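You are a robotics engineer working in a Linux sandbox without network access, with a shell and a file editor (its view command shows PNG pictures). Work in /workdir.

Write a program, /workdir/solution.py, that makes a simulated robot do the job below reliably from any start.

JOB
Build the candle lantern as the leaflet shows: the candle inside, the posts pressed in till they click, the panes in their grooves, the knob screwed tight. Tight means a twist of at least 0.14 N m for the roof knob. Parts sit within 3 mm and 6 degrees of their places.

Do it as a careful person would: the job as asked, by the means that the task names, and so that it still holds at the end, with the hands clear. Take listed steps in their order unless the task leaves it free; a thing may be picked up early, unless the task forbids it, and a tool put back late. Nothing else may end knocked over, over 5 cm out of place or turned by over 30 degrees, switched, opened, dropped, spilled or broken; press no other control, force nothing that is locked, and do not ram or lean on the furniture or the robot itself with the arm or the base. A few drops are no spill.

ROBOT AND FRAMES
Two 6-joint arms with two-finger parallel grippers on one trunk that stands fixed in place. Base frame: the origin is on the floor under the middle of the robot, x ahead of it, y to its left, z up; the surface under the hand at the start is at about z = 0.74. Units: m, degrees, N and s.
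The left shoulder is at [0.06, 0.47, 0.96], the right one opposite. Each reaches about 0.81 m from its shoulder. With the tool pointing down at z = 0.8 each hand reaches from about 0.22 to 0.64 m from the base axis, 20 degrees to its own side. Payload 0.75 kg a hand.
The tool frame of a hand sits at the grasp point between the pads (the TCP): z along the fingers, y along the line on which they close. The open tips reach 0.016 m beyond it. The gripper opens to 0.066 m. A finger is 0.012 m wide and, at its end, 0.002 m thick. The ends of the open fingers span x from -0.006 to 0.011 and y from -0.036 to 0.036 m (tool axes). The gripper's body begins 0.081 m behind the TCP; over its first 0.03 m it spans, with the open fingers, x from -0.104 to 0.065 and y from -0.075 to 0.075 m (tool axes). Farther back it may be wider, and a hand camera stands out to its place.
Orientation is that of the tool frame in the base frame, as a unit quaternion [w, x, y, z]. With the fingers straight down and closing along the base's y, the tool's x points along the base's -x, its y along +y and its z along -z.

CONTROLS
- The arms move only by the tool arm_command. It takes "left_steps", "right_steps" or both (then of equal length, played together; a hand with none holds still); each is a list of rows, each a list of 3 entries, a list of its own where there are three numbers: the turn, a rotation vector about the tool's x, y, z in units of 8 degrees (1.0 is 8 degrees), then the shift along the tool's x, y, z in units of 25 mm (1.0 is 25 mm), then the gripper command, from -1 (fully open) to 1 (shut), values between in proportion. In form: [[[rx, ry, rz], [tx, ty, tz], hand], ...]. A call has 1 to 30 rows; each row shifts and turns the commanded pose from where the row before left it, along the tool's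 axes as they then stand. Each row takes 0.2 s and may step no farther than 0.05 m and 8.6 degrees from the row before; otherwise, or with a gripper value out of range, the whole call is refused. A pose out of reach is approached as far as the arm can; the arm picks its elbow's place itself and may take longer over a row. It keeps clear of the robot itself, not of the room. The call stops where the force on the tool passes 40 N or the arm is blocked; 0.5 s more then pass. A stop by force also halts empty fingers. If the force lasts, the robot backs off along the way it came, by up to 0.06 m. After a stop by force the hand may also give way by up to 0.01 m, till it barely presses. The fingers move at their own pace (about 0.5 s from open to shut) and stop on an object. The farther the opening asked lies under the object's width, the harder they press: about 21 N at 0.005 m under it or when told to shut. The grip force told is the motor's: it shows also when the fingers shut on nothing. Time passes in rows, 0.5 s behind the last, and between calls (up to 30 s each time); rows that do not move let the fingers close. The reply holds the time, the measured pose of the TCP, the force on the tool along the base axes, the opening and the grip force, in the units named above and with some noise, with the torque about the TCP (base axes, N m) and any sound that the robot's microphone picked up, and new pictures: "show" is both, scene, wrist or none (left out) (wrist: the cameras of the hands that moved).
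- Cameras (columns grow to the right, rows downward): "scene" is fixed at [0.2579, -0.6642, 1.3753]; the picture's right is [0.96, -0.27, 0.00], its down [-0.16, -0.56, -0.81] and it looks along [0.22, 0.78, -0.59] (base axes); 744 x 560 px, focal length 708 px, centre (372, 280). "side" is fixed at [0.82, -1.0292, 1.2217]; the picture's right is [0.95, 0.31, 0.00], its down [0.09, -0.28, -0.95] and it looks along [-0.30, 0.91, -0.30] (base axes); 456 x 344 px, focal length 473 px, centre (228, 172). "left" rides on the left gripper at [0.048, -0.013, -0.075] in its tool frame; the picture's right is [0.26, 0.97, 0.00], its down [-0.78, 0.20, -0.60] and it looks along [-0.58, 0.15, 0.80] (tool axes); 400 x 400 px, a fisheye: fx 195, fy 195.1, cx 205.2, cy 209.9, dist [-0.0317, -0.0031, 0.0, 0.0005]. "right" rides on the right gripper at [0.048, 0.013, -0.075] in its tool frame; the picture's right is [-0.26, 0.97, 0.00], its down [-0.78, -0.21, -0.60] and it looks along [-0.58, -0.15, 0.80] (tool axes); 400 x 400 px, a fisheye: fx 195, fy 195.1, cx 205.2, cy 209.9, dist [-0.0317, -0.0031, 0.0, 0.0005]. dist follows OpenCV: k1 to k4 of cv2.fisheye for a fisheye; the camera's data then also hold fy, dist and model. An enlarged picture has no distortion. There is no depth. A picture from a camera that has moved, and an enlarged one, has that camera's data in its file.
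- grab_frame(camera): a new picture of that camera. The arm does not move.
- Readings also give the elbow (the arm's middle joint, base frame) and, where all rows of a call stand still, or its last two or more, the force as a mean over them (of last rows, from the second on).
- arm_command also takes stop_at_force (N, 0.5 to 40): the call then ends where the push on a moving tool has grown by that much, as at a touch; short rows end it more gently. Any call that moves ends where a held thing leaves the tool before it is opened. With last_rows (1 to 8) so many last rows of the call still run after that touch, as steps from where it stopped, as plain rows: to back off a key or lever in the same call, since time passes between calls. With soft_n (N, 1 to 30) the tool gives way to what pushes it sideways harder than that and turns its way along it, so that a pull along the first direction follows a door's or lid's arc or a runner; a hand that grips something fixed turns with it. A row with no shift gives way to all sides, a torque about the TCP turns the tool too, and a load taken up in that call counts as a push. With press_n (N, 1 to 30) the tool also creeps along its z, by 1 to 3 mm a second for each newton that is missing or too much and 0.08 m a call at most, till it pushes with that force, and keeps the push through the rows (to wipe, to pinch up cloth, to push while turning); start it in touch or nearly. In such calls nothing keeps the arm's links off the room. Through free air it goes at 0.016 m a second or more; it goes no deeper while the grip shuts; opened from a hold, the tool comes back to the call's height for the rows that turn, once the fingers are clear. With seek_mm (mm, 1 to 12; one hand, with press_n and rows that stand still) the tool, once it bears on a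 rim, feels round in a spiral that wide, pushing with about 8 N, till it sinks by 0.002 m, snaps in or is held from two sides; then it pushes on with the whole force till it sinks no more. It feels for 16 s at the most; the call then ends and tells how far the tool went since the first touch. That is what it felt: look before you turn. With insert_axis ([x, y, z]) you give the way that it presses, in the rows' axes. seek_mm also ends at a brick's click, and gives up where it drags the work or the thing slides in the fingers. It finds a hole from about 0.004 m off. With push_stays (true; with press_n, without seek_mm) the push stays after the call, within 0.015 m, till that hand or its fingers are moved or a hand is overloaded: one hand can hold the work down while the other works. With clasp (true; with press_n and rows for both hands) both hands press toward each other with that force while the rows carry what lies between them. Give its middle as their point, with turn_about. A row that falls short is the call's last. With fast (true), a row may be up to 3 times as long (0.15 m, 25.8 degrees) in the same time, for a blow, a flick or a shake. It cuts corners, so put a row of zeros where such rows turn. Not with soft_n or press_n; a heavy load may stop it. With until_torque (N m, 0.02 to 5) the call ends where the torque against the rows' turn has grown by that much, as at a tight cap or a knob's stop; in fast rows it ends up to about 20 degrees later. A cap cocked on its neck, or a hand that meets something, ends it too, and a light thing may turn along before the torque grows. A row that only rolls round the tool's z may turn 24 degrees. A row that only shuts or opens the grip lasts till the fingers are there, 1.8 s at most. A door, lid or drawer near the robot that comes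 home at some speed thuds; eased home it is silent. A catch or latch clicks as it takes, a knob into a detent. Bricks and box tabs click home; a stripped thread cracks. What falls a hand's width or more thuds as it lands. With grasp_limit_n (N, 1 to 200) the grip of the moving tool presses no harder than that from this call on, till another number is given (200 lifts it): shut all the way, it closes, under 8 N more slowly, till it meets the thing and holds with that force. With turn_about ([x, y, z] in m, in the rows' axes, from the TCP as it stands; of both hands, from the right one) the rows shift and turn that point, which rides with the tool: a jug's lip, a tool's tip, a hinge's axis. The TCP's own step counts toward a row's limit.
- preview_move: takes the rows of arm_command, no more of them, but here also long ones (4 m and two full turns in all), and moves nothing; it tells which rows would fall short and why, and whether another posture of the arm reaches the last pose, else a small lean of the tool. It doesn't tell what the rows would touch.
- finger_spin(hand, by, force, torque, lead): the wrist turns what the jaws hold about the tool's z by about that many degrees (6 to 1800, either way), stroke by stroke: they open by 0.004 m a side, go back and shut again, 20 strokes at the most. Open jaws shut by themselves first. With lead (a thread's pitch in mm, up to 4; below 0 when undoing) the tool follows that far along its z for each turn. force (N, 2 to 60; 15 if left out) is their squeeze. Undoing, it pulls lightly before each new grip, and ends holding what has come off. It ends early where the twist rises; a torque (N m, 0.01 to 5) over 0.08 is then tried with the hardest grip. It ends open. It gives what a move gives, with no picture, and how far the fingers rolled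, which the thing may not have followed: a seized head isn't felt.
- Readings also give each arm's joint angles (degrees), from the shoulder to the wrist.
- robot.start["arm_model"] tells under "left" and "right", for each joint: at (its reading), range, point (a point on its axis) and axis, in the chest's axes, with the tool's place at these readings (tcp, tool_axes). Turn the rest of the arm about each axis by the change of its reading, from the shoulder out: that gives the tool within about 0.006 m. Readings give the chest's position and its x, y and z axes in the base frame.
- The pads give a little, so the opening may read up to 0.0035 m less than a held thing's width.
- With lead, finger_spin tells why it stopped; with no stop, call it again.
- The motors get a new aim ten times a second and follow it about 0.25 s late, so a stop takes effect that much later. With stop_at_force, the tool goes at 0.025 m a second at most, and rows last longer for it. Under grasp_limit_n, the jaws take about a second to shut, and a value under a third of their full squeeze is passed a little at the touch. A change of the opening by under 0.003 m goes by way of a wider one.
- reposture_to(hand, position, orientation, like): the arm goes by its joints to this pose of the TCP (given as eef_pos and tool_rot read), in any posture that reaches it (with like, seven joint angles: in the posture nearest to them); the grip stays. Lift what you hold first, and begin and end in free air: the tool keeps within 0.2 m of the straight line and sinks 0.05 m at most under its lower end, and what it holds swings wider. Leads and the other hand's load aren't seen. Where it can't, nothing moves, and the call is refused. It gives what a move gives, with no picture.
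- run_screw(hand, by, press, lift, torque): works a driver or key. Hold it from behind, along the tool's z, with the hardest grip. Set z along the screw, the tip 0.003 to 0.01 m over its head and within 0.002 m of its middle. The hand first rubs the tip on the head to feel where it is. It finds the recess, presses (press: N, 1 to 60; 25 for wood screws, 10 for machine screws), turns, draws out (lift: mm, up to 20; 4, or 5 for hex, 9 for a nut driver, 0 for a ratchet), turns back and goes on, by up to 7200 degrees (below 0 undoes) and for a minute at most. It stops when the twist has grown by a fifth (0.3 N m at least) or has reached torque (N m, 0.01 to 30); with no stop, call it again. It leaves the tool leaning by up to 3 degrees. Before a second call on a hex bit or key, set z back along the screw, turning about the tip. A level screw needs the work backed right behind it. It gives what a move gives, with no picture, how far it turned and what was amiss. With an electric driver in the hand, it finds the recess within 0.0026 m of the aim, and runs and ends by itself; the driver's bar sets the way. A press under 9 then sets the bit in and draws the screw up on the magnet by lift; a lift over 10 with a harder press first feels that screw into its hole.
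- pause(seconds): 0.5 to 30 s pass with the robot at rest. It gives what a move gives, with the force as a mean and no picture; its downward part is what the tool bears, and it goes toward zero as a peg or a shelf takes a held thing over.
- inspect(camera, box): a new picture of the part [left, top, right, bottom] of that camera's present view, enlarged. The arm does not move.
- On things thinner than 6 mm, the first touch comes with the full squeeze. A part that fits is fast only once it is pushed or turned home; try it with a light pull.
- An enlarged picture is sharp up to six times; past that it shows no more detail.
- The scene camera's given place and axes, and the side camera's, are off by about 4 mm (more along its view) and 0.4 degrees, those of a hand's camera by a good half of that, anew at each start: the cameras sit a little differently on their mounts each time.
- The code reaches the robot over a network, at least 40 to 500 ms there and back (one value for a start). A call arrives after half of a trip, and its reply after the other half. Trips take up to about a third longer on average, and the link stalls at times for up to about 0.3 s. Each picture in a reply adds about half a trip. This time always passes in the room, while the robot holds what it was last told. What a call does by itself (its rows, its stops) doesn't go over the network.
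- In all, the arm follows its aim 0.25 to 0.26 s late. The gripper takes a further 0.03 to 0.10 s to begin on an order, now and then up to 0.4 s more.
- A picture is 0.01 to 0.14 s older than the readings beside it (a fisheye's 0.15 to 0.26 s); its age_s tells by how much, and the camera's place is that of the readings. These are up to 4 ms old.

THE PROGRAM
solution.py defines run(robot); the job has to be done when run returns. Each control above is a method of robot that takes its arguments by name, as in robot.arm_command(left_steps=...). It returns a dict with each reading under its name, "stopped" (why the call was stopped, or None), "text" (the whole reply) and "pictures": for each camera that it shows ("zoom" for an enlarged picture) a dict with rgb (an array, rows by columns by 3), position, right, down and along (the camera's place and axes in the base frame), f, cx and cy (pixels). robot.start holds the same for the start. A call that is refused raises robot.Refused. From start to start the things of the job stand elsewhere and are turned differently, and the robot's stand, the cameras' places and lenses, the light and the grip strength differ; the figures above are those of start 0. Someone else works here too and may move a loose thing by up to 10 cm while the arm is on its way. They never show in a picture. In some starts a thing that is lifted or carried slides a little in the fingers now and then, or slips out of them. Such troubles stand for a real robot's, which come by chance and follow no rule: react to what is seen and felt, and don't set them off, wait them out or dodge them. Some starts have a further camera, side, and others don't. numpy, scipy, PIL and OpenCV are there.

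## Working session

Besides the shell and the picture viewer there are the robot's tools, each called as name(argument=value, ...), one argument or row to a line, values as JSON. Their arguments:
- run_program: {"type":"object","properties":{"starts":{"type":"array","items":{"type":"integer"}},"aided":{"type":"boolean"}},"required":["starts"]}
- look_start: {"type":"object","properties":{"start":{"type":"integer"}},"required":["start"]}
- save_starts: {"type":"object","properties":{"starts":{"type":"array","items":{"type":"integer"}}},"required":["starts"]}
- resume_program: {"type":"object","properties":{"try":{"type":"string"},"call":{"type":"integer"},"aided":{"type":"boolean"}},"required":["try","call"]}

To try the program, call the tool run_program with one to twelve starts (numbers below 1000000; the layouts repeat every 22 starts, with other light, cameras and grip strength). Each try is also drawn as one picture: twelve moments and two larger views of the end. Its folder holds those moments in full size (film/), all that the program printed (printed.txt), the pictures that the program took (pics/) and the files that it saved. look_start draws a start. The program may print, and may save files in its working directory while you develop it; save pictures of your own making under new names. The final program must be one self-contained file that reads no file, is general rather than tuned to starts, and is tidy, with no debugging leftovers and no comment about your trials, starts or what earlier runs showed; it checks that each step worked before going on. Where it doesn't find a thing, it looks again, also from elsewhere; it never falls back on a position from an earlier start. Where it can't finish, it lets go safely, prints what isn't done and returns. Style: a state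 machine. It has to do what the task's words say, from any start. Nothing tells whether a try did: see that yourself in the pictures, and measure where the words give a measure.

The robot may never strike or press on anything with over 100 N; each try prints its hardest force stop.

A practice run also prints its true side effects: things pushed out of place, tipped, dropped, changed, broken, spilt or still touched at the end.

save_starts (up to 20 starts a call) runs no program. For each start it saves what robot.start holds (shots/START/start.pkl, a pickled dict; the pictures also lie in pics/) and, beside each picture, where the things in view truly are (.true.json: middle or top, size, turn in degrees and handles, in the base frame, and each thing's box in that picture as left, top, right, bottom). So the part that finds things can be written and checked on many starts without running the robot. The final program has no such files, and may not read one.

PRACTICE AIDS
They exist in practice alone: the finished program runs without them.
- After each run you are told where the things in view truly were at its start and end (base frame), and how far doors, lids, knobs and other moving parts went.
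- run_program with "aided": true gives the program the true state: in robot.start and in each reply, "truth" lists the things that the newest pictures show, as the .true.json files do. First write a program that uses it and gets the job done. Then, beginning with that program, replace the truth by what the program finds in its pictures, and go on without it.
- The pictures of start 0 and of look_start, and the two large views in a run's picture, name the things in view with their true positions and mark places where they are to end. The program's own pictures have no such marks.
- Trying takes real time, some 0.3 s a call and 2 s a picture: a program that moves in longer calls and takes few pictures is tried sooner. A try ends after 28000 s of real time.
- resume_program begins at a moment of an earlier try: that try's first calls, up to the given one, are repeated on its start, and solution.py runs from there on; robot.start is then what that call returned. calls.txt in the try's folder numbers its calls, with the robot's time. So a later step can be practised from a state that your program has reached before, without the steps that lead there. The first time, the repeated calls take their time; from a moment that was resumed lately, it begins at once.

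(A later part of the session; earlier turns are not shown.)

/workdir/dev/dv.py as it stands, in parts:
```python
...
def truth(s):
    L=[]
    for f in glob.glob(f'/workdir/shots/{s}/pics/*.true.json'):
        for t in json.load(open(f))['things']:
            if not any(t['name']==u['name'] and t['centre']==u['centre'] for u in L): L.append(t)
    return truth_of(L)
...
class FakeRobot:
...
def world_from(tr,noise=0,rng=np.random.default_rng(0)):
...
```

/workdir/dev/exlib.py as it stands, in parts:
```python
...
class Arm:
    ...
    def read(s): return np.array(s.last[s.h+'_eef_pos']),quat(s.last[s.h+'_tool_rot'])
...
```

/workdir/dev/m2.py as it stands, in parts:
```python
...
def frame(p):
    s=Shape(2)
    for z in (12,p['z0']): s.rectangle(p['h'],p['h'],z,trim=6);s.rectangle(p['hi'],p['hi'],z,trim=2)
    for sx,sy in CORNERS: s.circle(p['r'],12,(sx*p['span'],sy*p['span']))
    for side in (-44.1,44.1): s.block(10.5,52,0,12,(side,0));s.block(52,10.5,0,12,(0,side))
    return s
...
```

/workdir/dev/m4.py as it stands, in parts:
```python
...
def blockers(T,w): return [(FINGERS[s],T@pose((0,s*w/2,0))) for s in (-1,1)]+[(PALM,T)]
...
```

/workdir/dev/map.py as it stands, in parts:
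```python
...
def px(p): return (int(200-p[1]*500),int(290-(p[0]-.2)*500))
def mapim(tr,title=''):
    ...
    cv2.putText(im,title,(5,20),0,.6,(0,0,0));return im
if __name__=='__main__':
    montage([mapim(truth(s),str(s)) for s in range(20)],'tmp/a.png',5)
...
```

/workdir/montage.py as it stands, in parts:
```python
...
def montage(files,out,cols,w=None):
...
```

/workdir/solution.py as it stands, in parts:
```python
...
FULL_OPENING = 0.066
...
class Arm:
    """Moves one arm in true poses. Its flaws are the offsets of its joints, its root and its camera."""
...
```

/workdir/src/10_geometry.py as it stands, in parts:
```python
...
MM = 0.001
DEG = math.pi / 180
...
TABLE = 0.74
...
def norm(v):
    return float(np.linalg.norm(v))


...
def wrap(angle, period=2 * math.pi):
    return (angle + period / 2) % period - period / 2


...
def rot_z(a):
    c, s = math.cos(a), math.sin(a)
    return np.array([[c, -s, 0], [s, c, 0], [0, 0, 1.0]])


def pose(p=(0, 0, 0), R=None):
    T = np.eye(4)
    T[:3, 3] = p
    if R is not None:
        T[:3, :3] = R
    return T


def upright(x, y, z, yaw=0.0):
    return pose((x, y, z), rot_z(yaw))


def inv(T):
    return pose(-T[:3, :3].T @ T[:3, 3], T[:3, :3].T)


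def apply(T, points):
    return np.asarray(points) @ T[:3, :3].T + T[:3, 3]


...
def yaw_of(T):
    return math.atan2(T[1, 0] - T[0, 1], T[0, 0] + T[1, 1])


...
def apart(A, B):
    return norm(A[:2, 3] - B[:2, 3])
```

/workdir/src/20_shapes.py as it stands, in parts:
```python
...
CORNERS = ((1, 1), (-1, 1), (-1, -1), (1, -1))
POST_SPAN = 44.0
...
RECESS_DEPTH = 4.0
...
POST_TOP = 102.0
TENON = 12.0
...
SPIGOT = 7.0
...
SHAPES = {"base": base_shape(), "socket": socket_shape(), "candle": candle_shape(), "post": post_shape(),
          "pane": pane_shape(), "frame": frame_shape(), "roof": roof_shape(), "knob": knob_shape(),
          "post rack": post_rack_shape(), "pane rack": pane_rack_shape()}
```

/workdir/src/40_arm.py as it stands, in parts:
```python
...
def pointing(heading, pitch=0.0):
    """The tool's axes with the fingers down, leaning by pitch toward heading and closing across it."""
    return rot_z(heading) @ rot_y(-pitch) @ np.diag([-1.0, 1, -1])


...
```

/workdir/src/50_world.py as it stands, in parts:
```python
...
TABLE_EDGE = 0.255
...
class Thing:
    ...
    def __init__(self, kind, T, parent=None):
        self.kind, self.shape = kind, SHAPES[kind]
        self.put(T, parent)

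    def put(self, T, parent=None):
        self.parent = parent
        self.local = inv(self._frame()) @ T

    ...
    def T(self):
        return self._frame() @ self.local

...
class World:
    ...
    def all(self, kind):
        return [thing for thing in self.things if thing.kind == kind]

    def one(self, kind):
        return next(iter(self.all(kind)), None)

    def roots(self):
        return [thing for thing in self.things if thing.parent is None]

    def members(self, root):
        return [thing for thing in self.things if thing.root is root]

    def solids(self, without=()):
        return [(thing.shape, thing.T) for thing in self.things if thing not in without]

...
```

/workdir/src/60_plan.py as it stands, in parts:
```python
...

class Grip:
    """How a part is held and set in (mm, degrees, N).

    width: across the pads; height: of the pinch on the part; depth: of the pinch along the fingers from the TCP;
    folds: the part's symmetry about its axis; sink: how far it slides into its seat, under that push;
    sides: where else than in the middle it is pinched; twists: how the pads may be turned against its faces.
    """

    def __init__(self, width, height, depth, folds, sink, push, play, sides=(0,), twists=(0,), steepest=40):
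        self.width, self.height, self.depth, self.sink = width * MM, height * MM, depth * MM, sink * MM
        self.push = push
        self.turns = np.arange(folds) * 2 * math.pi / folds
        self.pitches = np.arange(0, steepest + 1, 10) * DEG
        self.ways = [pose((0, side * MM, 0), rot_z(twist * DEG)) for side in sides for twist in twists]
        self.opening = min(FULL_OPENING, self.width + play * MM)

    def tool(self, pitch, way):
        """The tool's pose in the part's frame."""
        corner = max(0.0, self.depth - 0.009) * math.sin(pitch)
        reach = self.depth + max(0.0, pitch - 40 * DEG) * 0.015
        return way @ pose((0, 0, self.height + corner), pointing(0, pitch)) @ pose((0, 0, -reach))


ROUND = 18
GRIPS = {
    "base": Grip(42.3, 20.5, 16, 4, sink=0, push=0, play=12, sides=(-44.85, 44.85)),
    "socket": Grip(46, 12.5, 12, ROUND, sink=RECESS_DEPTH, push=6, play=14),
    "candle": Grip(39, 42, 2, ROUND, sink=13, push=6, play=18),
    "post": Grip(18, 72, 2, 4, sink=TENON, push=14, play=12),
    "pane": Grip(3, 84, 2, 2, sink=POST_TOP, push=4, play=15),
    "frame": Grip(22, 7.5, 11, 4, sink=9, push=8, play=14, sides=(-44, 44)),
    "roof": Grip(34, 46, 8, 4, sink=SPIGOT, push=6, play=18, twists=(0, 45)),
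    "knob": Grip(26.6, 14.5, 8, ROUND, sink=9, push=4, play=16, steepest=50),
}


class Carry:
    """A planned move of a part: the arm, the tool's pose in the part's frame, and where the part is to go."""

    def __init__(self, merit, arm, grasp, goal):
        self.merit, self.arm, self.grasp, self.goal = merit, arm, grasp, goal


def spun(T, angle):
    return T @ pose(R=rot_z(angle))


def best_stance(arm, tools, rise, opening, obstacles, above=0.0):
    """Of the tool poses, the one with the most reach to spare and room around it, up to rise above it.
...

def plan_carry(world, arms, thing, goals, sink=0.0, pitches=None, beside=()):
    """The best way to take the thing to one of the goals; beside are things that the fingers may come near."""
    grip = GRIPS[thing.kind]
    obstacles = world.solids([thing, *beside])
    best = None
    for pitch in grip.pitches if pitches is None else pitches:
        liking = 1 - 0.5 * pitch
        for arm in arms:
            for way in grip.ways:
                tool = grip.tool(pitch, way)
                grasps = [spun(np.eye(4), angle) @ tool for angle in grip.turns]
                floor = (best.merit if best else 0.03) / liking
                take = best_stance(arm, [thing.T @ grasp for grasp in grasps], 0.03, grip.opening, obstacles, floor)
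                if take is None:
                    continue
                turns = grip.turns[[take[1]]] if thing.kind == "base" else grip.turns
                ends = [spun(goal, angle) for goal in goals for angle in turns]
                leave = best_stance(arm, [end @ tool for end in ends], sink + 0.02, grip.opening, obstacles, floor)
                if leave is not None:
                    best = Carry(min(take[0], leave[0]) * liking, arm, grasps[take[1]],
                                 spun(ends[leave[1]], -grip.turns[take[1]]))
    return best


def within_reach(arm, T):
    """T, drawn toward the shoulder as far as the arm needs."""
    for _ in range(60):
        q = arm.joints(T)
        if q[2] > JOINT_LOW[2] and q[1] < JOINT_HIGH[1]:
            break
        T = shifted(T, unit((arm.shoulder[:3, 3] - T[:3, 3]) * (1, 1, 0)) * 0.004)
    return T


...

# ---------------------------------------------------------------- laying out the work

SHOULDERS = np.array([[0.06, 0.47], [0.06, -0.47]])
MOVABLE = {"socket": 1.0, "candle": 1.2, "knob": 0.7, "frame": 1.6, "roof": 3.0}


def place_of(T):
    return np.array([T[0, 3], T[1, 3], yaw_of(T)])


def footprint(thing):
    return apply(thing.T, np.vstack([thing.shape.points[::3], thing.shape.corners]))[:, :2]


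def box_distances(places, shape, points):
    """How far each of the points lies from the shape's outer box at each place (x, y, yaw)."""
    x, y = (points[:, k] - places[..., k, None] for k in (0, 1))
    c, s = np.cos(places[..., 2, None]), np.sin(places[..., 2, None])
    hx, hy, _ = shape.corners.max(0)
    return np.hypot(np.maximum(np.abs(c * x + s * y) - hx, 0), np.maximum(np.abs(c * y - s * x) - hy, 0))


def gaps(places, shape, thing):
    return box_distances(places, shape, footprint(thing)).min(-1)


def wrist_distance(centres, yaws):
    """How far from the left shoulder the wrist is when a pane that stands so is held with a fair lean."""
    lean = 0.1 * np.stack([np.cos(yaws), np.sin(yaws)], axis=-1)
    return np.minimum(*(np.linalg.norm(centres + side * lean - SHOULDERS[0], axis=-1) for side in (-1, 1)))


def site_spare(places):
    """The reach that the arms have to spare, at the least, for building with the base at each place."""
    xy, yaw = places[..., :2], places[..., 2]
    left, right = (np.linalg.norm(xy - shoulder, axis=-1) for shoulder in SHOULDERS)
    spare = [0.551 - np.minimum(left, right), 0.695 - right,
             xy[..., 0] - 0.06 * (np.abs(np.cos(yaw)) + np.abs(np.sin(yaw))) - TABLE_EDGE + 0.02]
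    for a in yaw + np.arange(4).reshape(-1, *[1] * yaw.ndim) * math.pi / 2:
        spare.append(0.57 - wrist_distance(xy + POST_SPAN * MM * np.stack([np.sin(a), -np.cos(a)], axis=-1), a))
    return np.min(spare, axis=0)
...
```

View /workdir/tmp/a.png

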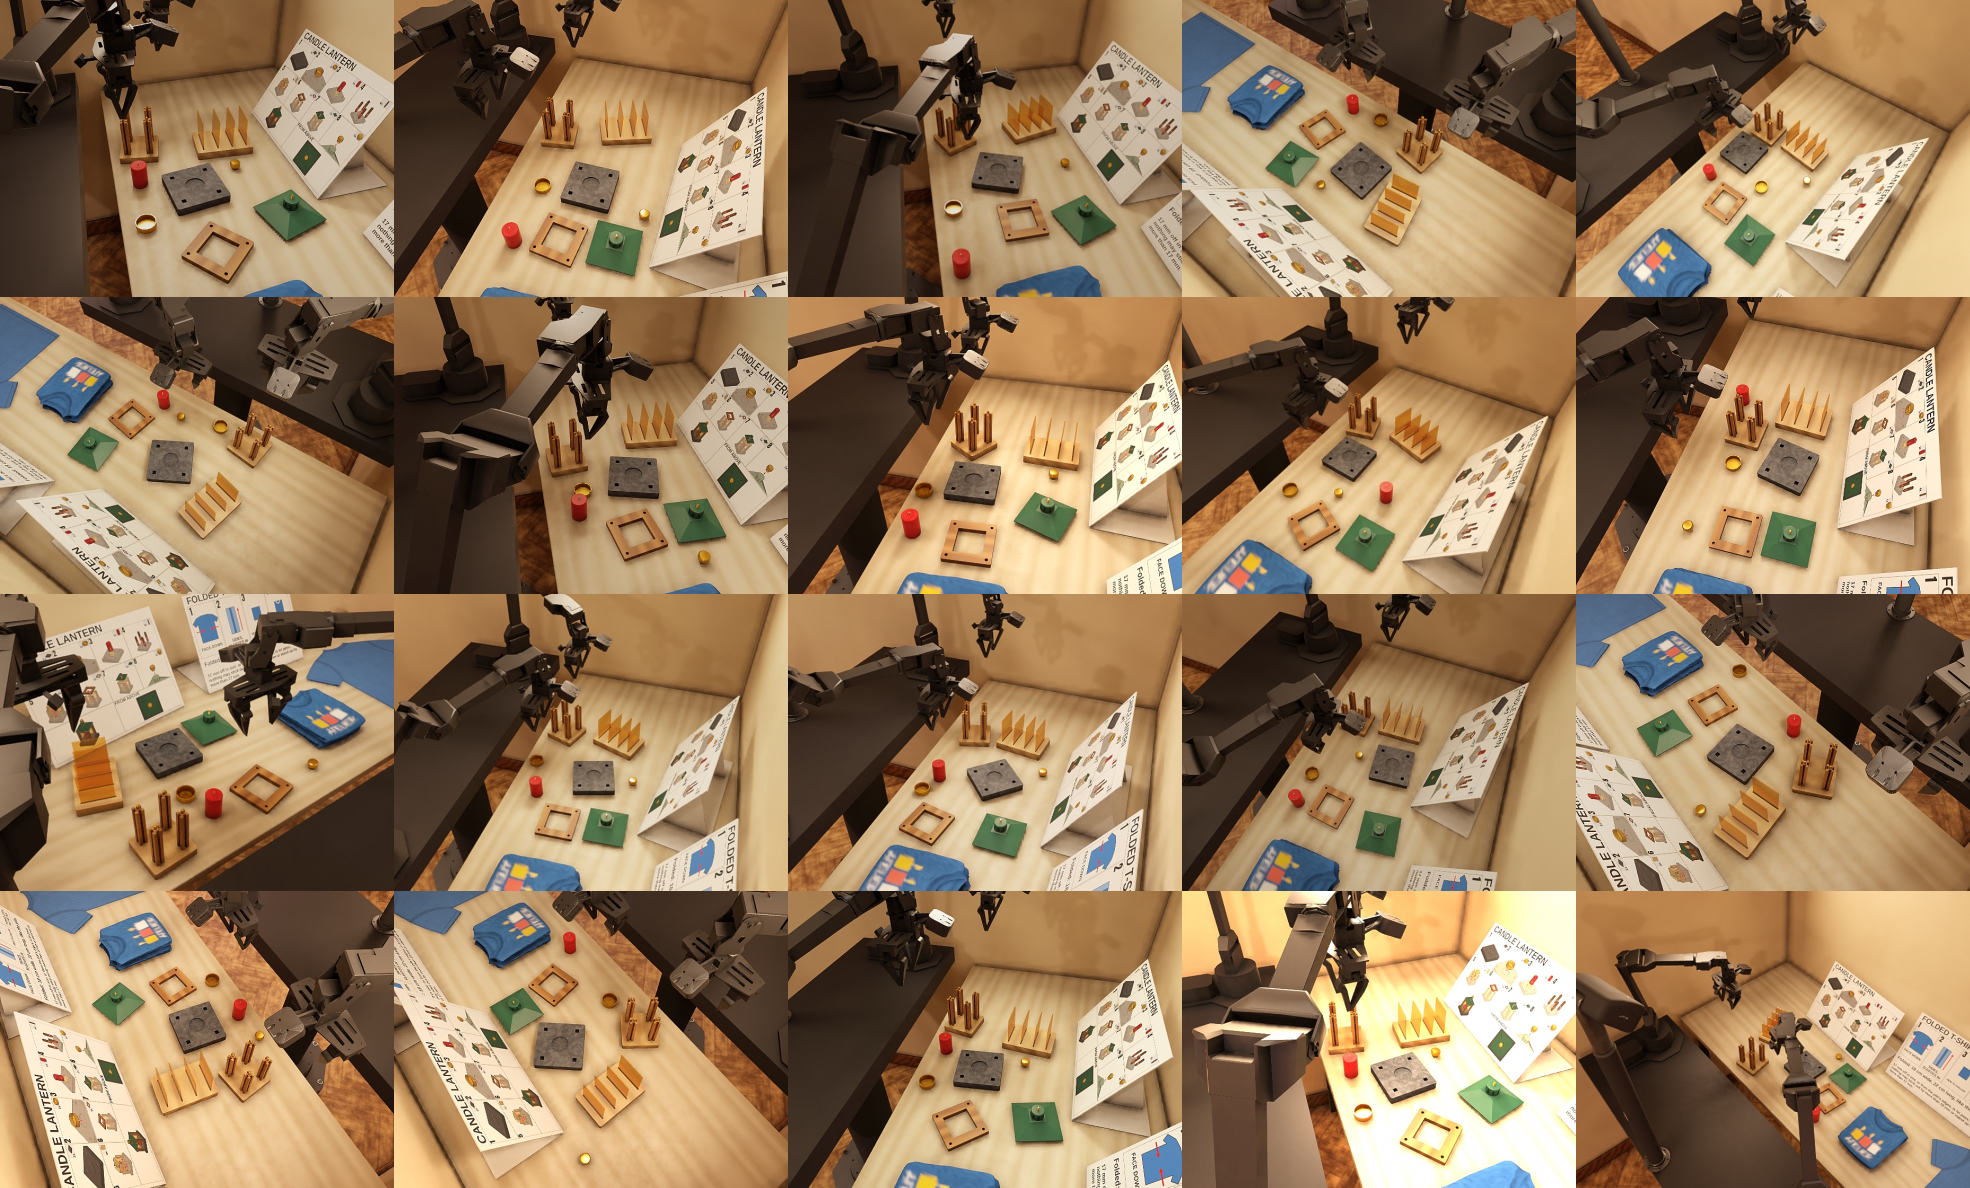

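```bash
cd /workdir && cut -c1-150 runs/026_start2/printed.txt | head -40; ls runs/026_start2; grep -v "^take\|opening" runs/022_start2/printed.txt | cut -c1-170 | tail -32
```

```text
[-0.6937  0.2198 -2.0954]
cmd 1 q5 0.6 M [0.1, 0.24, 0.0] 28.2 ([-109.0, -95.0, 85.0], 0.926)
cmd 2 q5 1.1 M [-0.16, -0.24, 0.07] 28.0 ([-109.0, -95.0, 85.0], 0.926)
cmd 3 q5 1.9 M [0.1, 0.14, 0.11] 27.9 ([-110.0, -96.0, 85.0], 0.926)
cmd 4 q5 2.8 M [-0.13, -0.05, 0.19] 27.8 ([-111.0, -96.0, 85.0], 0.926)
cmd 5 q5 3.5 M [0.16, 0.12, 0.17] 28.3 ([-112.0, -96.0, 85.0], 0.926)
cmd 6 q5 4.3 M [-0.02, 0.01, 0.21] 27.8 ([-112.0, -97.0, 85.0], 0.926)
cmd 7 q5 5.3 M [-0.15, -0.03, 0.23] 27.5 ([-113.0, -97.0, 85.0], 0.926)
cmd 8 q5 6.4 M [0.05, 0.06, 0.25] 27.9 ([-114.0, -97.0, 85.0], 0.926)
cmd 9 q5 7.4 M [0.06, 0.05, 0.23] 28.1 ([-115.0, -97.0, 85.0], 0.926)
cmd 10 q5 8.3 M [0.03, 0.04, 0.24] 28.2 ([-116.0, -97.0, 85.0], 0.926)
cmd 11 q5 9.1 M [0.04, 0.06, 0.23] 27.9 ([-117.0, -97.0, 85.0], 0.926)
cmd 12 q5 10.1 M [0.06, 0.08, 0.26] 28.1 ([-118.0, -97.0, 85.0], 0.926)
cmd 13 q5 11.0 M [-0.1, -0.08, 0.29] 28.0 ([-119.0, -97.0, 85.0], 0.926)
cmd 14 q5 12.0 M [0.05, 0.07, 0.3] 28.0 ([-120.0, -97.0, 85.0], 0.926)
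cmd 16 q5 13.9 M [-0.14, -0.14, 0.29] 27.8 ([-122.0, -97.0, 85.0], 0.926)
cmd 18 q5 16.1 M [-0.14, -0.11, 0.27] 27.7 ([-124.0, -97.0, 85.0], 0.926)
cmd 20 q5 18.0 M [0.05, 0.02, 0.27] 28.2 ([-125.0, -97.0, 85.0], 0.926)
cmd 22 q5 20.3 M [0.09, 0.07, 0.26] 27.8 ([-125.0, -97.0, 85.0], 0.926)
cmd 24 q5 22.3 M [-0.07, -0.11, 0.21] 28.2 ([-125.0, -97.0, 85.0], 0.926)
cmd 26 q5 24.5 M [0.08, 0.12, 0.19] 28.1 ([-125.0, -97.0, 85.0], 0.926)
cmd 28 q5 26.7 M [0.11, 0.08, 0.14] 28.4 ([-125.0, -97.0, 85.0], 0.926)
cmd 30 q5 28.9 M [0.07, 0.11, 0.13] 28.1 ([-125.0, -97.0, 85.0], 0.926)
cmd 32 q5 31.1 M [0.16, 0.19, 0.11] 28.2 ([-125.0, -97.0, 85.0], 0.926)
cmd 34 q5 33.6 M [0.16, 0.21, 0.0] 28.1 ([-125.0, -97.0, 85.0], 0.926)
cmd 36 q5 35.3 M [0.17, 0.21, 0.0] 27.9 ([-125.0, -97.0, 85.0], 0.926)
cmd 38 q5 36.9 M [0.06, 0.08, 0.15] 27.9 ([-125.0, -97.0, 85.0], 0.926)
cmd 40 q5 38.2 M [0.04, -0.01, 0.23] 27.6 ([-125.0, -97.0, 85.0], 0.926)
cmd 42 q5 39.7 M [-0.12, -0.11, 0.3] 27.8 ([-125.0, -97.0, 85.0], 0.926)
cmd 44 q5 41.2 M [-0.18, -0.15, 0.39] 27.9 ([-125.0, -97.0, 85.0], 0.926)
cmd 46 q5 43.5 M [-0.22, -0.14, 0.39] 27.4 ([-125.0, -97.0, 85.0], 0.926)
cmd 48 q5 45.5 M [-0.11, -0.08, 0.34] 27.9 ([-125.0, -97.0, 85.0], 0.926)
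cmd 50 q5 47.9 M [-0.07, -0.11, 0.3] 27.9 ([-125.0, -97.0, 85.0], 0.927)
cmd 52 q5 50.0 M [-0.17, -0.12, 0.3] 28.2 ([-125.0, -97.0, 85.0], 0.927)
cmd 54 q5 52.0 M [0.16, 0.28, 0.26] 27.8 ([-125.0, -98.0, 85.0], 0.927)
calls.txt
film
film.png
pics
printed.txt
solution.py
  base 0.84 1060 [-0.63 -0.63  0.  ] [0.   0.   0.09]
  hold 0.97 372 [-1.94  0.68 -0.64] [ 0.2  -0.4  -0.07]
  settle [-0.37  0.48  1.39] part off [-0.45 -0.41 14.61] [-0.14  0.16 -0.04]
  base 0.87 1070 [-0.06  0.08  0.  ] [ 0.    0.   -0.02]
  hold 0.99 372 [-1.78  0.72 -0.4 ] [ 0.16 -0.36  0.01]
  settle [-0.2   0.18 -1.33] part off [-0.16 -0.21 14.33] [-0.14  0.1  -0.17]
  lower to -1.0 push None: [0.27 0.38 1.31] [ 0.   -0.21  0.24] F [-3.3 -5.2 -2.1] open 0.0211
  base 0.85 473 [-0.21  0.13  0.  ] [0.   0.   0.03]
  hold 0.96 187 [-1.68  0.88 -0.57] [ 0.18 -0.19  0.02] off [0.25 0.42 1.45] [-0.01 -0.03  0.19]
  lower to 0.0 push 8: [ 0.82 -0.47  0.87] [-0.15 -0.22  0.08] F [ 2.   2.5 14.3] open 0.0211
  base 0.85 471 [ 0.27 -0.48  0.  ] [ 0.    0.   -0.05]
  hold 0.96 187 [-1.66  1.01 -0.54] [ 0.34 -0.05  0.04] off [0.44 0.09 0.93] [-0.29 -0.08  0.06]
   TRUE lantern base [0.407, 0.049, 0.752] 85.0 tilt 0 [0.74, 0.764]
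   TRUE top frame [0.407, 0.05, 0.872] 85.0 tilt 0 [0.866, 0.878]
== state 354 frame t=630.3 cpu=1
plan roof 0.71 right [611.6 -167.3 793.4] yaw 17.7 lean [27.3  8.7] -> [405.4 47.2 923.4] yaw 85.2 lean [ 2.4 28.5]
  hold 0.87 222 [ 1.06  0.97 -1.  ] [-0.19 -0.1  -0.05] doubt [0.16 0.18 0.24] [0.17 0.28 0.14]
  base 0.91 673 [-0.57  0.44  0.  ] [0.   0.   0.07]
  hold 0.9 443 [ 0.02  0.66 -1.23] [-0.14 -0.02 -0.19]
  settle [-0.14 -1.16 -0.57] part off [-1.17  0.05 15.57] [ 0.06  0.3  -0.05]
  base 0.9 709 [-0.3   0.26  0.  ] [ 0.    0.   -0.04]
  hold 0.88 446 [ 0.68  0.56 -0.86] [-0.11  0.17 -0.15]
  settle [-0.08  0.17 -0.61] part off [ 0.17  0.1  12.61] [-0.03 -0.15 -0.11]
  lower to -1.0 push None: [-1.21  0.69  1.23] [ 0.1   0.22 -0.09] F [ 5.3  5.8 -1.3] open 0.0329
  base 0.86 291 [ 0.37 -0.12  0.  ] [0.   0.   0.25]
  hold 0.87 222 [-0.01  0.58 -1.08] [-0.09  0.2  -0.1 ] off [-1.29  0.56  1.77] [ 0.09  0.19 -0.39]
  lower to 0.0 push 8: [-0.91  0.38  1.44] [ 0.    0.33 -0.03] F [-0.6  1.5  5.6] open 0.0329
  base 0.83 301 [-0.17 -0.37  0.  ] [0.   0.   0.02]
  hold 0.87 222 [-0.1   0.21 -1.13] [-0.03  0.47 -0.12] off [-0.88  0.44  1.51] [ 0.07  0.07 -0.07]
   TRUE lantern base [0.407, 0.049, 0.752] 85.0 tilt 0 [0.74, 0.764]
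   TRUE lantern roof [0.407, 0.05, 0.903] -95.0 tilt 0 [0.871, 0.935]
== state 384 roof t=671.4 cpu=2
```

```bash
cd /workdir && python3 - <<'E'
s=open('src/60_plan.py').read()
head,tail=s.split("# ---------------------------------------------------------------- laying out the work")
a=head.index("class Grip:");b=head.index("class Carry:")
head=head[:a]+'''class Grip:
    """How a part is held and set in (mm, degrees, N).

    width: across the pads; height: of the pinch on the part; depth: of the pinch along the fingers from the TCP;
    folds: the part's symmetry about its axis; play: how much wider the fingers open; sink: how far the part slides
    into its seat, under that push; spots: where it may be pinched; twists: of the pads against its faces.
    """

    def __init__(self, width, height, depth, folds, play, sink=0, push=0, spots=((0, 0),), twists=(0,), steepest=40):
        self.width, self.height, self.depth, self.sink = width * MM, height * MM, depth * MM, sink * MM
        self.push = push
        self.turns = np.arange(folds) * 2 * math.pi / folds
        self.pitches = np.arange(0, steepest + 1, 10) * DEG
        self.ways = [pose((x * MM, y * MM, 0), rot_z(twist * DEG)) for x, y in spots for twist in twists]
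        self.opening = min(FULL_OPENING, self.width + play * MM)

    def tool(self, pitch, way):
        """The tool's pose in the part's frame."""
        corner = max(0.0, self.depth - 0.009) * math.sin(pitch)
        reach = self.depth + max(0.0, pitch - 40 * DEG) * 0.015
        return way @ pose((0, 0, self.height + corner), pointing(0, pitch)) @ pose((0, 0, -reach))


ROUND = 18
GRIPS = {
    "socket": Grip(46, 12.5, 12, ROUND, play=14, sink=RECESS_DEPTH, push=6),
    "candle": Grip(39, 42, 2, ROUND, play=18, sink=13, push=6, steepest=50),
    "post": Grip(18, 72, 2, 4, play=12, sink=TENON, push=14),
    "pane": Grip(3, 84, 2, 2, play=15, sink=POST_TOP, push=5, spots=((0, 0), (8, 0), (16, 0))),
    "frame": Grip(22, 7.5, 11, 4, play=14, sink=9, push=8, spots=((0, -44), (0, 44))),
    "roof": Grip(34, 46, 8, 4, play=18, sink=SPIGOT, push=7, twists=(0, 45)),
    "knob": Grip(26.6, 14.5, 8, ROUND, play=16, sink=9, push=4, steepest=50),
}
HANDLES = {
    "base": Grip(42.3, 20.5, 16, 4, play=12, spots=((0, -44.85), (0, 44.85))),
    "post": Grip(18, 56, 2, 4, play=12, steepest=20),
    "pane": Grip(3, 56, 6, 2, play=13),
}


'''+head[b:]
a=head.index("class Carry:");b=head.index("def spun")
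head=head[:a]+'''class Carry:
    """A planned move of a part: the arm, the tool's pose in the part's frame, and where the part is to go."""

    def __init__(self, merit, thing, grip, arm, grasp, goal):
        self.merit, self.thing, self.grip, self.arm, self.grasp, self.goal = merit, thing, grip, arm, grasp, goal


'''+head[b:]
a=head.index("def plan_carry");b=head.index("def within_reach")
head=head[:a]+'''def plan_carry(world, arms, thing, goals, sink=0.0, pitches=None, beside=(), drag=False):
    """The best way to take the thing to one of the goals; beside are things that the fingers may come near.

    With drag, the thing is a handle: it keeps its turn, and what it stands in comes along.
    """
    grip = (HANDLES if drag else GRIPS)[thing.kind]
    here = world.solids([thing, *beside])
    there = world.solids([*world.members(thing.root), *beside]) if drag else here
    best = None
    for pitch in grip.pitches if pitches is None else pitches:
        for arm in arms:
            for way in grip.ways:
                liking = 1 - 0.5 * pitch - 10 * way[0, 3]
                tool = grip.tool(pitch, way)
                grasps = [spun(np.eye(4), angle) @ tool for angle in grip.turns]
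                for choice in np.arange(len(grasps)).reshape((-1, 1) if drag else (1, -1)):
                    floor = (best.merit if best else 0.03) / liking
                    take = best_stance(arm, [thing.T @ grasps[k] for k in choice], 0.03, grip.opening, here, floor)
                    if take is None:
                        continue
                    ends = [spun(goal, angle) for goal in goals for angle in grip.turns[choice]]
                    leave = best_stance(arm, [end @ tool for end in ends], sink + 0.02, grip.opening, there, floor)
                    if leave is not None:
                        k = choice[take[1]]
                        best = Carry(min(take[0], leave[0]) * liking, thing, grip, arm, grasps[k],
                                     spun(ends[leave[1]], -grip.turns[k]))
    return best


'''+head[b:]
tail='''# ---------------------------------------------------------------- laying out the work

SHOULDERS = np.array([[0.06, 0.47], [0.06, -0.47]])
UPRIGHT_REACH = 0.551
RACK_SHIFT, RACK_TURN = 0.037, 21 * DEG
ASIDE_COSTS = {"socket": 1.0, "candle": 1.2, "knob": 0.7, "frame": 2.2, "roof": 3.5}
HAUL_COST, BARRED = 1.3, 100.0


class Haul:
    """A way (x, y, yaw) on which to drag a thing over the table, and the parts that stand on it."""

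    def __init__(self, thing, way, blockers, cost):
        self.thing, self.way, self.blockers, self.cost = thing, way, blockers, cost
        self.stays = np.allclose(way[0], way[-1])
        self.goal = on_table(way[-1])
        self.carry = None


def place_of(T):
    return np.array([T[0, 3], T[1, 3], yaw_of(T)])


def on_table(place):
    return upright(place[0], place[1], TABLE, place[2])


def footprint(thing):
    return apply(thing.T, np.vstack([thing.shape.points[::4], thing.shape.corners]))[:, :2]


def box_distances(places, shape, points):
    """How far each of the points lies from the shape's outer box at each place (x, y, yaw)."""
    x, y = (points[:, k] - places[..., k, None] for k in (0, 1))
    c, s = np.cos(places[..., 2, None]), np.sin(places[..., 2, None])
    hx, hy, _ = shape.corners.max(0)
    return np.hypot(np.maximum(np.abs(c * x + s * y) - hx, 0), np.maximum(np.abs(c * y - s * x) - hy, 0))


def gaps(places, shape, thing):
    if np.linalg.norm(places[..., :2] - thing.T[:2, 3], axis=-1).min() > shape.radius + thing.shape.radius + 0.04:
        return np.full(places.shape[:-1], 0.04)
    return box_distances(places, shape, footprint(thing)).min(-1)


def edge_spare(places, shape):
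    """How far the shape at each place keeps from the table's near edge."""
    hx, hy, _ = shape.corners.max(0)
    return places[..., 0] - hx * np.abs(np.cos(places[..., 2])) - hy * np.abs(np.sin(places[..., 2])) - TABLE_EDGE


def wrist_distance(centres, yaws):
    """How far from the left shoulder the wrist is when a pane that stands so is held with a fair lean."""
    lean = 0.085 * np.stack([np.cos(yaws), np.sin(yaws)], axis=-1)
    return np.minimum(*(np.linalg.norm(centres + side * lean - SHOULDERS[0], axis=-1) for side in (-1, 1)))


def reach_cost(spare, ample):
    return np.maximum(ample - spare, 0) / 0.016 + np.maximum(0.004 - spare, 0) / 0.002


def site_costs(places):
    """How hard it is for the arms to build with the base at each place."""
    xy, yaw = places[..., :2], places[..., 2]
    left, right = (np.linalg.norm(xy - shoulder, axis=-1) for shoulder in SHOULDERS)
    spare = [UPRIGHT_REACH - np.minimum(left, right), 0.695 - right, edge_spare(places, SHAPES["base"]) + 0.024]
    for a in yaw + np.arange(4).reshape(-1, *[1] * yaw.ndim) * math.pi / 2:
        spare.append(0.57 - wrist_distance(xy + POST_SPAN * MM * np.stack([np.sin(a), -np.cos(a)], axis=-1), a))
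    return reach_cost(np.min(spare, axis=0), 0.028) + 3.0 * (left > UPRIGHT_REACH)


def ranked_hauls(world, thing, ends, bows, costs, room):
    """The cheapest hauls along bowed ways to those ends. The first end is where the thing stands."""
    start = place_of(thing.T)
    share = np.linspace(0, 1, 9)[:, None, None]
    across = (ends - start)[:, [1, 0, 2]] * (1, -1, 0) * bows[:, None]
    ways = (start + (ends - start) * share + across * 4 * share * (1 - share)).transpose(1, 0, 2)
    moves = np.arange(len(ends)) > 0
    costs = costs + moves * (HAUL_COST + np.abs(bows) + 3 * np.linalg.norm((ends - start) * (1, 1, 0.1), axis=1))
    blocked = {}
    for other in world.roots():
        if other is not thing:
            near = gaps(ways, thing.shape, other)
            blocked[other] = moves & ((near.min(1) < np.minimum(0.012, near[:, 0] - 0.002)) | (near[:, -1] < room))
            costs += np.where(blocked[other], ASIDE_COSTS.get(other.kind, BARRED),
                              moves * np.maximum(2.2 * room - near[:, -1], 0) * 15)
    return [Haul(thing, ways[k], [other for other in blocked if blocked[other][k]], costs[k])
            for k in np.argsort(costs)[:30] if k == 0 or costs[k] < BARRED]


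def base_hauls(world):
    """Ways to sites where the left hand can stand upright over the lantern and both hands reach it."""
    base = world.one("base")
    start = place_of(base.T)
    grid = np.array(np.meshgrid(np.arange(0.31, 0.48, 0.01), np.arange(-0.09, 0.16, 0.01),
                                start[2] + np.arange(-45, 46, 15) * DEG, np.arange(-0.3, 0.31, 0.15))).reshape(4, -1).T
    grid = grid[site_costs(grid[:, :3]) % 3.0 < 1.0]
    grid = np.vstack([np.r_[start, 0], grid[site_costs(grid[:, :3]) < 4.0]])
    return ranked_hauls(world, base, grid[:, :3], grid[:, 3], site_costs(grid[:, :3]), 0.017)


def rack_ends(rack, shifts, turns):
    """Where the rack stands, and places that it may take: those so shifted and turned from its home."""
    start, home = place_of(rack.T), place_of(rack.home)
    ends = np.array([(x, y, turn_) for x, y in shifts for turn_ in turns]) + home
    ends[:, 2] = start[2] + wrap(ends[:, 2] - start[2])
    return np.vstack([start, ends[edge_spare(ends, rack.shape) > -0.012]]), home


def pane_rack_hauls(world):
    """Ways that bring the farthest pane in the rack within the left arm's reach."""
    rack = world.one("pane rack")
    steps = np.arange(-0.036, 0.037, 0.006)
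    ends, home = rack_ends(rack, [(x, y) for x in steps for y in steps if math.hypot(x, y) < RACK_SHIFT],
                           np.linspace(-RACK_TURN, RACK_TURN, 15))
    across = np.stack([-np.sin(ends[:, 2]), np.cos(ends[:, 2])], axis=-1)
    spare = np.min([np.ones(len(ends))] + [0.592 - wrist_distance(ends[:, :2] + across * pane.local[1, 3], ends[:, 2])
                                           for pane in world.children(rack)], axis=0)
    strays = np.square(np.c_[ends[:, :2] - home[:2], wrap(ends[:, 2] - home[2])] / (RACK_SHIFT, RACK_SHIFT, RACK_TURN))
    costs = reach_cost(spare, 0.024) + 0.3 * strays.sum(1)
    return ranked_hauls(world, rack, ends, np.zeros(len(ends)), costs, 0.005)


def post_rack_hauls(world):
    """Shifts of the post rack, ranked by how well they make room for the base and the pane rack."""
    rack, base = world.one("post rack"), world.one("base")
    shifts = [RACK_SHIFT * np.array([math.cos(a), math.sin(a)]) for a in np.arange(12) * math.pi / 6]
    ends, _ = rack_ends(rack, shifts, [0.0])
    hauls = ranked_hauls(world, rack, ends, np.zeros(len(ends)), np.zeros(len(ends)), 0.008)
    before, least = (rack.T, base.T), math.inf
    for haul in hauls:
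        if haul.cost + HAUL_COST < least:
            rack.put(haul.goal)
            site = base_hauls(world)[0]
            base.put(site.goal)
            haul.cost += site.cost + pane_rack_hauls(world)[0].cost
            least = min(least, haul.cost)
            rack.put(before[0])
            base.put(before[1])
        else:
            haul.cost = math.inf
    return sorted(hauls, key=lambda haul: haul.cost)


def plan_haul(world, arms, hauls):
    """The first of the hauls for which a hand finds a good hold; None if staying is better."""
    for haul in hauls:
        if haul.stays:
            break
        thing = haul.thing
        carries = [plan_carry(world, arms, handle, [haul.goal @ inv(thing.T) @ handle.T], beside=haul.blockers, drag=True)
                   for handle in ([thing] if thing.kind == "base" else world.children(thing))]
        haul.carry = max(filter(None, carries), key=lambda carry: carry.merit, default=None)
        if haul.carry and haul.carry.merit > 0.15:
            return haul
    return None


def free_spots(world, thing, kept=None):
    """Poses on bare table with finger room for the thing, off the way of a haul that is to be kept free."""
    half = thing.shape.corners[:, :2].max()
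    places = np.array(np.meshgrid(np.arange(TABLE_EDGE + 0.012 + half, 0.64, 0.02), np.arange(half - 0.26, 0.45, 0.02),
                                  [yaw_of(thing.T)])).reshape(3, -1).T
    others = [other for other in world.roots() if other is not thing]
    free = np.all([gaps(places, thing.shape, other) > 0.02 for other in others], axis=0)
    ways = [(other.shape, place_of(other.T)[None]) for other in others]
    for shape, way in ways + ([(kept.thing.shape, kept.way)] if kept else []):
        free &= box_distances(way, shape, places).min(0) > half + 0.03
    return [on_table(place) for place in places[free]]


def plan_relay(world, arms, thing, spots):
    """A carry to one of the spots, the earlier in the list the better."""
    best = None
    for arm in arms:
        near = [T for T in spots if apart(T, arm.shoulder) < 0.68]
        for first in range(0, min(len(near), 60), 6):
            carry = plan_carry(world, [arm], thing, near[first:first + 6])
            if carry and (best is None or carry.merit > best.merit + 0.05):
                best = carry
            if carry and carry.merit > 0.5 - first / 60:
                break
    return best


def plan_aside(world, arms, thing, kept=None):
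    """A carry to a free spot nearby from which the thing can be taken again."""
    def detour(T):
        return apart(T, thing.T) + 3 * max(0.0, min(apart(T, arm.shoulder) for arm in arms) - 0.56)
    return plan_relay(world, arms, thing, sorted(free_spots(world, thing, kept), key=detour))


def plan_handover(world, arms, thing, taker):
    """A carry to a free spot where the taker gets a better hold of the thing."""
    base = world.one("base")
    spots = sorted((T for T in free_spots(world, thing) if apart(T, thing.T) > 0.03),
                   key=lambda T: apart(T, thing.T) + 3 * max(0.0, 0.17 - apart(T, base.T)))
    for reach in (0.56, 0.67):
        carry = plan_relay(world, arms, thing, [T for T in spots if 0.25 < apart(T, taker.shoulder) < reach])
        if carry:
            return carry
    return None
'''
open('src/60_plan.py','w').write(head+tail)
s=open('src/50_world.py').read()
s=s.replace('''        self.kind, self.shape = kind, SHAPES[kind]
''','''        self.kind, self.shape, self.home = kind, SHAPES[kind], T
''').replace('''    def members(self, root):''','''    def children(self, parent):
        return [thing for thing in self.things if thing.parent is parent]

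    def members(self, root):''')
open('src/50_world.py','w').write(s)
E
cat > dev/p1.py <<'E'
exec(open('/workdir/dev/map.py').read().split("if __name__")[0])
import time
ims=[]
def tr_of(W):
    d={}
    for t in W.things: d.setdefault(t.kind,[]).append(t.T)
    return d
for s in range(20):
    r=FakeRobot(s);arms=[Arm(r,'left'),Arm(r,'right')];W=world_from(truth(s));base=W.one('base');t0=time.time();log=[];paths=[]
    for it in range(10):
        h=next(filter(None,(plan_haul(W,arms,f(W)) for f in (post_rack_hauls,base_hauls,pane_rack_hauls))),None)
        if h is None: break
        if h.blockers:
            t=h.blockers[0];c=plan_aside(W,arms,t,h);log.append(f"aside {t.kind} "+(f"{c.merit:.2f}{c.arm.name[0]}" if c else "NONE"))
            if not c: break
            paths.append(np.array([t.T[:2,3],c.goal[:2,3]]));t.put(c.goal)
        else:
            log.append(f"{h.thing.kind} {np.round((h.way[-1]-h.way[0])/(MM,MM,DEG)).astype(int).tolist()} {h.carry.merit:.2f}{h.carry.arm.name[0]}".replace(', ',','));h.thing.put(h.goal);paths.append(h.way[:,:2])
    t1=time.time()
    im=mapim(tr_of(W),str(s))
    for p in paths: cv2.polylines(im,[np.array([px(q) for q in p])],False,(255,0,0),2)
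    ims.append(im);ms=[]
    S=[('socket',upright(0,0,.02)),('candle',upright(0,0,.023))]+sorted([('post',upright(.044*a,.044*b,.024)) for a,b in CORNERS],key=lambda s:-apart(base.T@s[1],arms[0].shoulder))+sorted([('pane',spun(np.eye(4),k*math.pi/2)@upright(0,.044,.024)) for k in range(4)],key=lambda s:-apart(base.T@s[1],arms[0].shoulder))+[('frame',upright(0,0,.126)),('roof',upright(0,0,.131))]
    for k,l in S:
        t=min([t for t in W.all(k) if t.parent is not base],key=lambda t:apart(t.T,arms[0].shoulder))
        bs={'socket':[base],'candle':[base]+W.all('socket'),'frame':W.all('post')+W.all('pane'),'roof':W.all('frame')}.get(k,[])
        c=plan_carry(W,arms,t,[base.T@l],GRIPS[k].sink,beside=[b for b in bs if b.root is base]);ms.append(f"{min(c.merit,.99):.2f}"[2:] if c else k+'!');t.put(base.T@l,base)
    t=W.one('knob');fin=min(arms,key=lambda a:apart(base.T,a.shoulder))
    for hop in range(4):
        c=plan_carry(W,[fin],t,[base.T@upright(0,0,.186)],.009,[0.],W.all('roof'))
        if c and c.merit>.2: ms.append(f"K{c.merit:.2f}{c.arm.name[0]}");break
        c=plan_handover(W,arms,t,fin)
        if not c: ms.append('knob!');break
        ms.append(f"hop{c.merit:.2f}{c.arm.name[0]}");t.put(c.goal)
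    print(s,'; '.join(log),'|',' '.join(ms),f"{t1-t0:.0f}s",flush=True)
montage(ims,'tmp/a.png',5)
E
time python3 dev/p1.py 2>&1 | cut -c1-260
```

```text
0 aside candle 0.95l; base [-66,37,-15] 0.89l; pane rack [-18,0,12] 0.61l | 81 96 89 99 99 98 89 89 87 54 91 59 hop0.49l K0.86l 11s
1 aside socket 0.92r; base [-153,18,0] 0.63l | 91 90 90 99 99 99 81 89 98 89 99 72 hop0.14r hop0.21l K0.49l 7s
2 base [-62,26,30] 0.96l; pane rack [-12,0,6] 0.61l | 77 74 90 99 99 99 78 90 82 53 80 71 hop0.14l K0.79l 5s
3 aside socket 0.85l; base [-120,-37,15] 0.83l | 85 80 90 99 99 99 69 88 97 80 90 63 hop0.34l K0.83l 8s
4  | 63 79 89 99 99 99 88 96 92 53 89 80 hop0.41l K0.79l 1s
5 base [-65,50,45] 0.81l; pane rack [-24,12,9] 0.60l | 74 68 83 99 99 99 55 87 96 63 69 40 K0.42l 7s
6 post rack [-19,32,0] 0.99l; aside socket 0.95l; base [-54,56,0] 0.63l; pane rack [-24,24,21] 0.60l | 99 82 83 99 99 99 53 89 86 53 67 58 hop0.91r K0.94l 16s
7 aside socket 0.91r; base [-75,-3,-15] 0.94r; pane rack [-30,12,21] 0.56l | 91 99 75 99 99 99 58 69 79 51 99 50 hop0.37l hop0.39r K0.81r 11s
8 pane rack [-18,0,9] 0.59l | 68 37 77 99 99 99 66 77 96 70 80 71 hop0.71r K0.89l 2s
9 post rack [-32,19,0] 0.99l; aside socket 0.82l; base [-229,-44,0] 0.37l; pane rack [-12,0,9] 0.61l | 87 92 76 99 99 99 61 68 88 55 99 73 K1.00r 17s
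10 post rack [0,37,0] 0.99l; aside socket 0.94l; aside candle 1.00l; base [-163,55,15] 0.32l; pane rack [-30,0,15] 0.59l | 90 99 89 99 99 99 87 90 96 63 70 66 hop1.00r K0.91l 22s
11 base [-87,44,0] 0.72l | 99 79 91 99 99 99 65 85 95 45 67 71 hop0.34l K0.80l 7s
12 base [-82,64,-30] 0.54r | 52 91 90 99 99 99 70 87 96 73 67 59 hop0.39l K0.80l 2s
13 aside knob 1.00l; base [-126,-20,0] 0.90l | 91 66 89 99 99 99 88 88 97 97 74 73 hop0.66l K0.78l 3s
14 aside candle 0.90l; base [-144,-1,-15] 0.77l; pane rack [-12,0,9] 0.61l | 85 90 90 99 99 99 83 90 77 49 99 76 hop0.08l K0.91l 13s
15 post rack [-37,0,0] 0.99l; aside candle 0.95l; base [-157,12,0] 0.74l; pane rack [-36,6,21] 0.47l | 91 95 89 99 99 99 81 90 61 28 97 59 hop0.35l K0.95l 14s
16 post rack [0,37,0] 1.00l; aside socket 0.89r; base [-239,-32,-45] 0.38r | 99 99 86 97 99 99 43 88 97 79 99 72 hop0.05l K0.78r 19s
17 base [-27,74,30] 0.89l | 99 91 89 99 99 99 62 90 90 69 65 59 hop0.47l K1.00l 2s
18 base [-75,67,0] 0.67l; pane rack [-18,12,-12] 0.59l | 99 58 90 99 99 99 64 88 96 71 68 56 K0.97l 9s
19 post rack [0,37,0] 1.00l; aside knob 0.96r; base [-207,-31,0] 0.70l | 95 91 91 99 99 99 62 90 99 88 98 73 hop0.16l K0.43l 14s
real	3m24.763s
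user	2m53.868s
sys	0m30.197s
```

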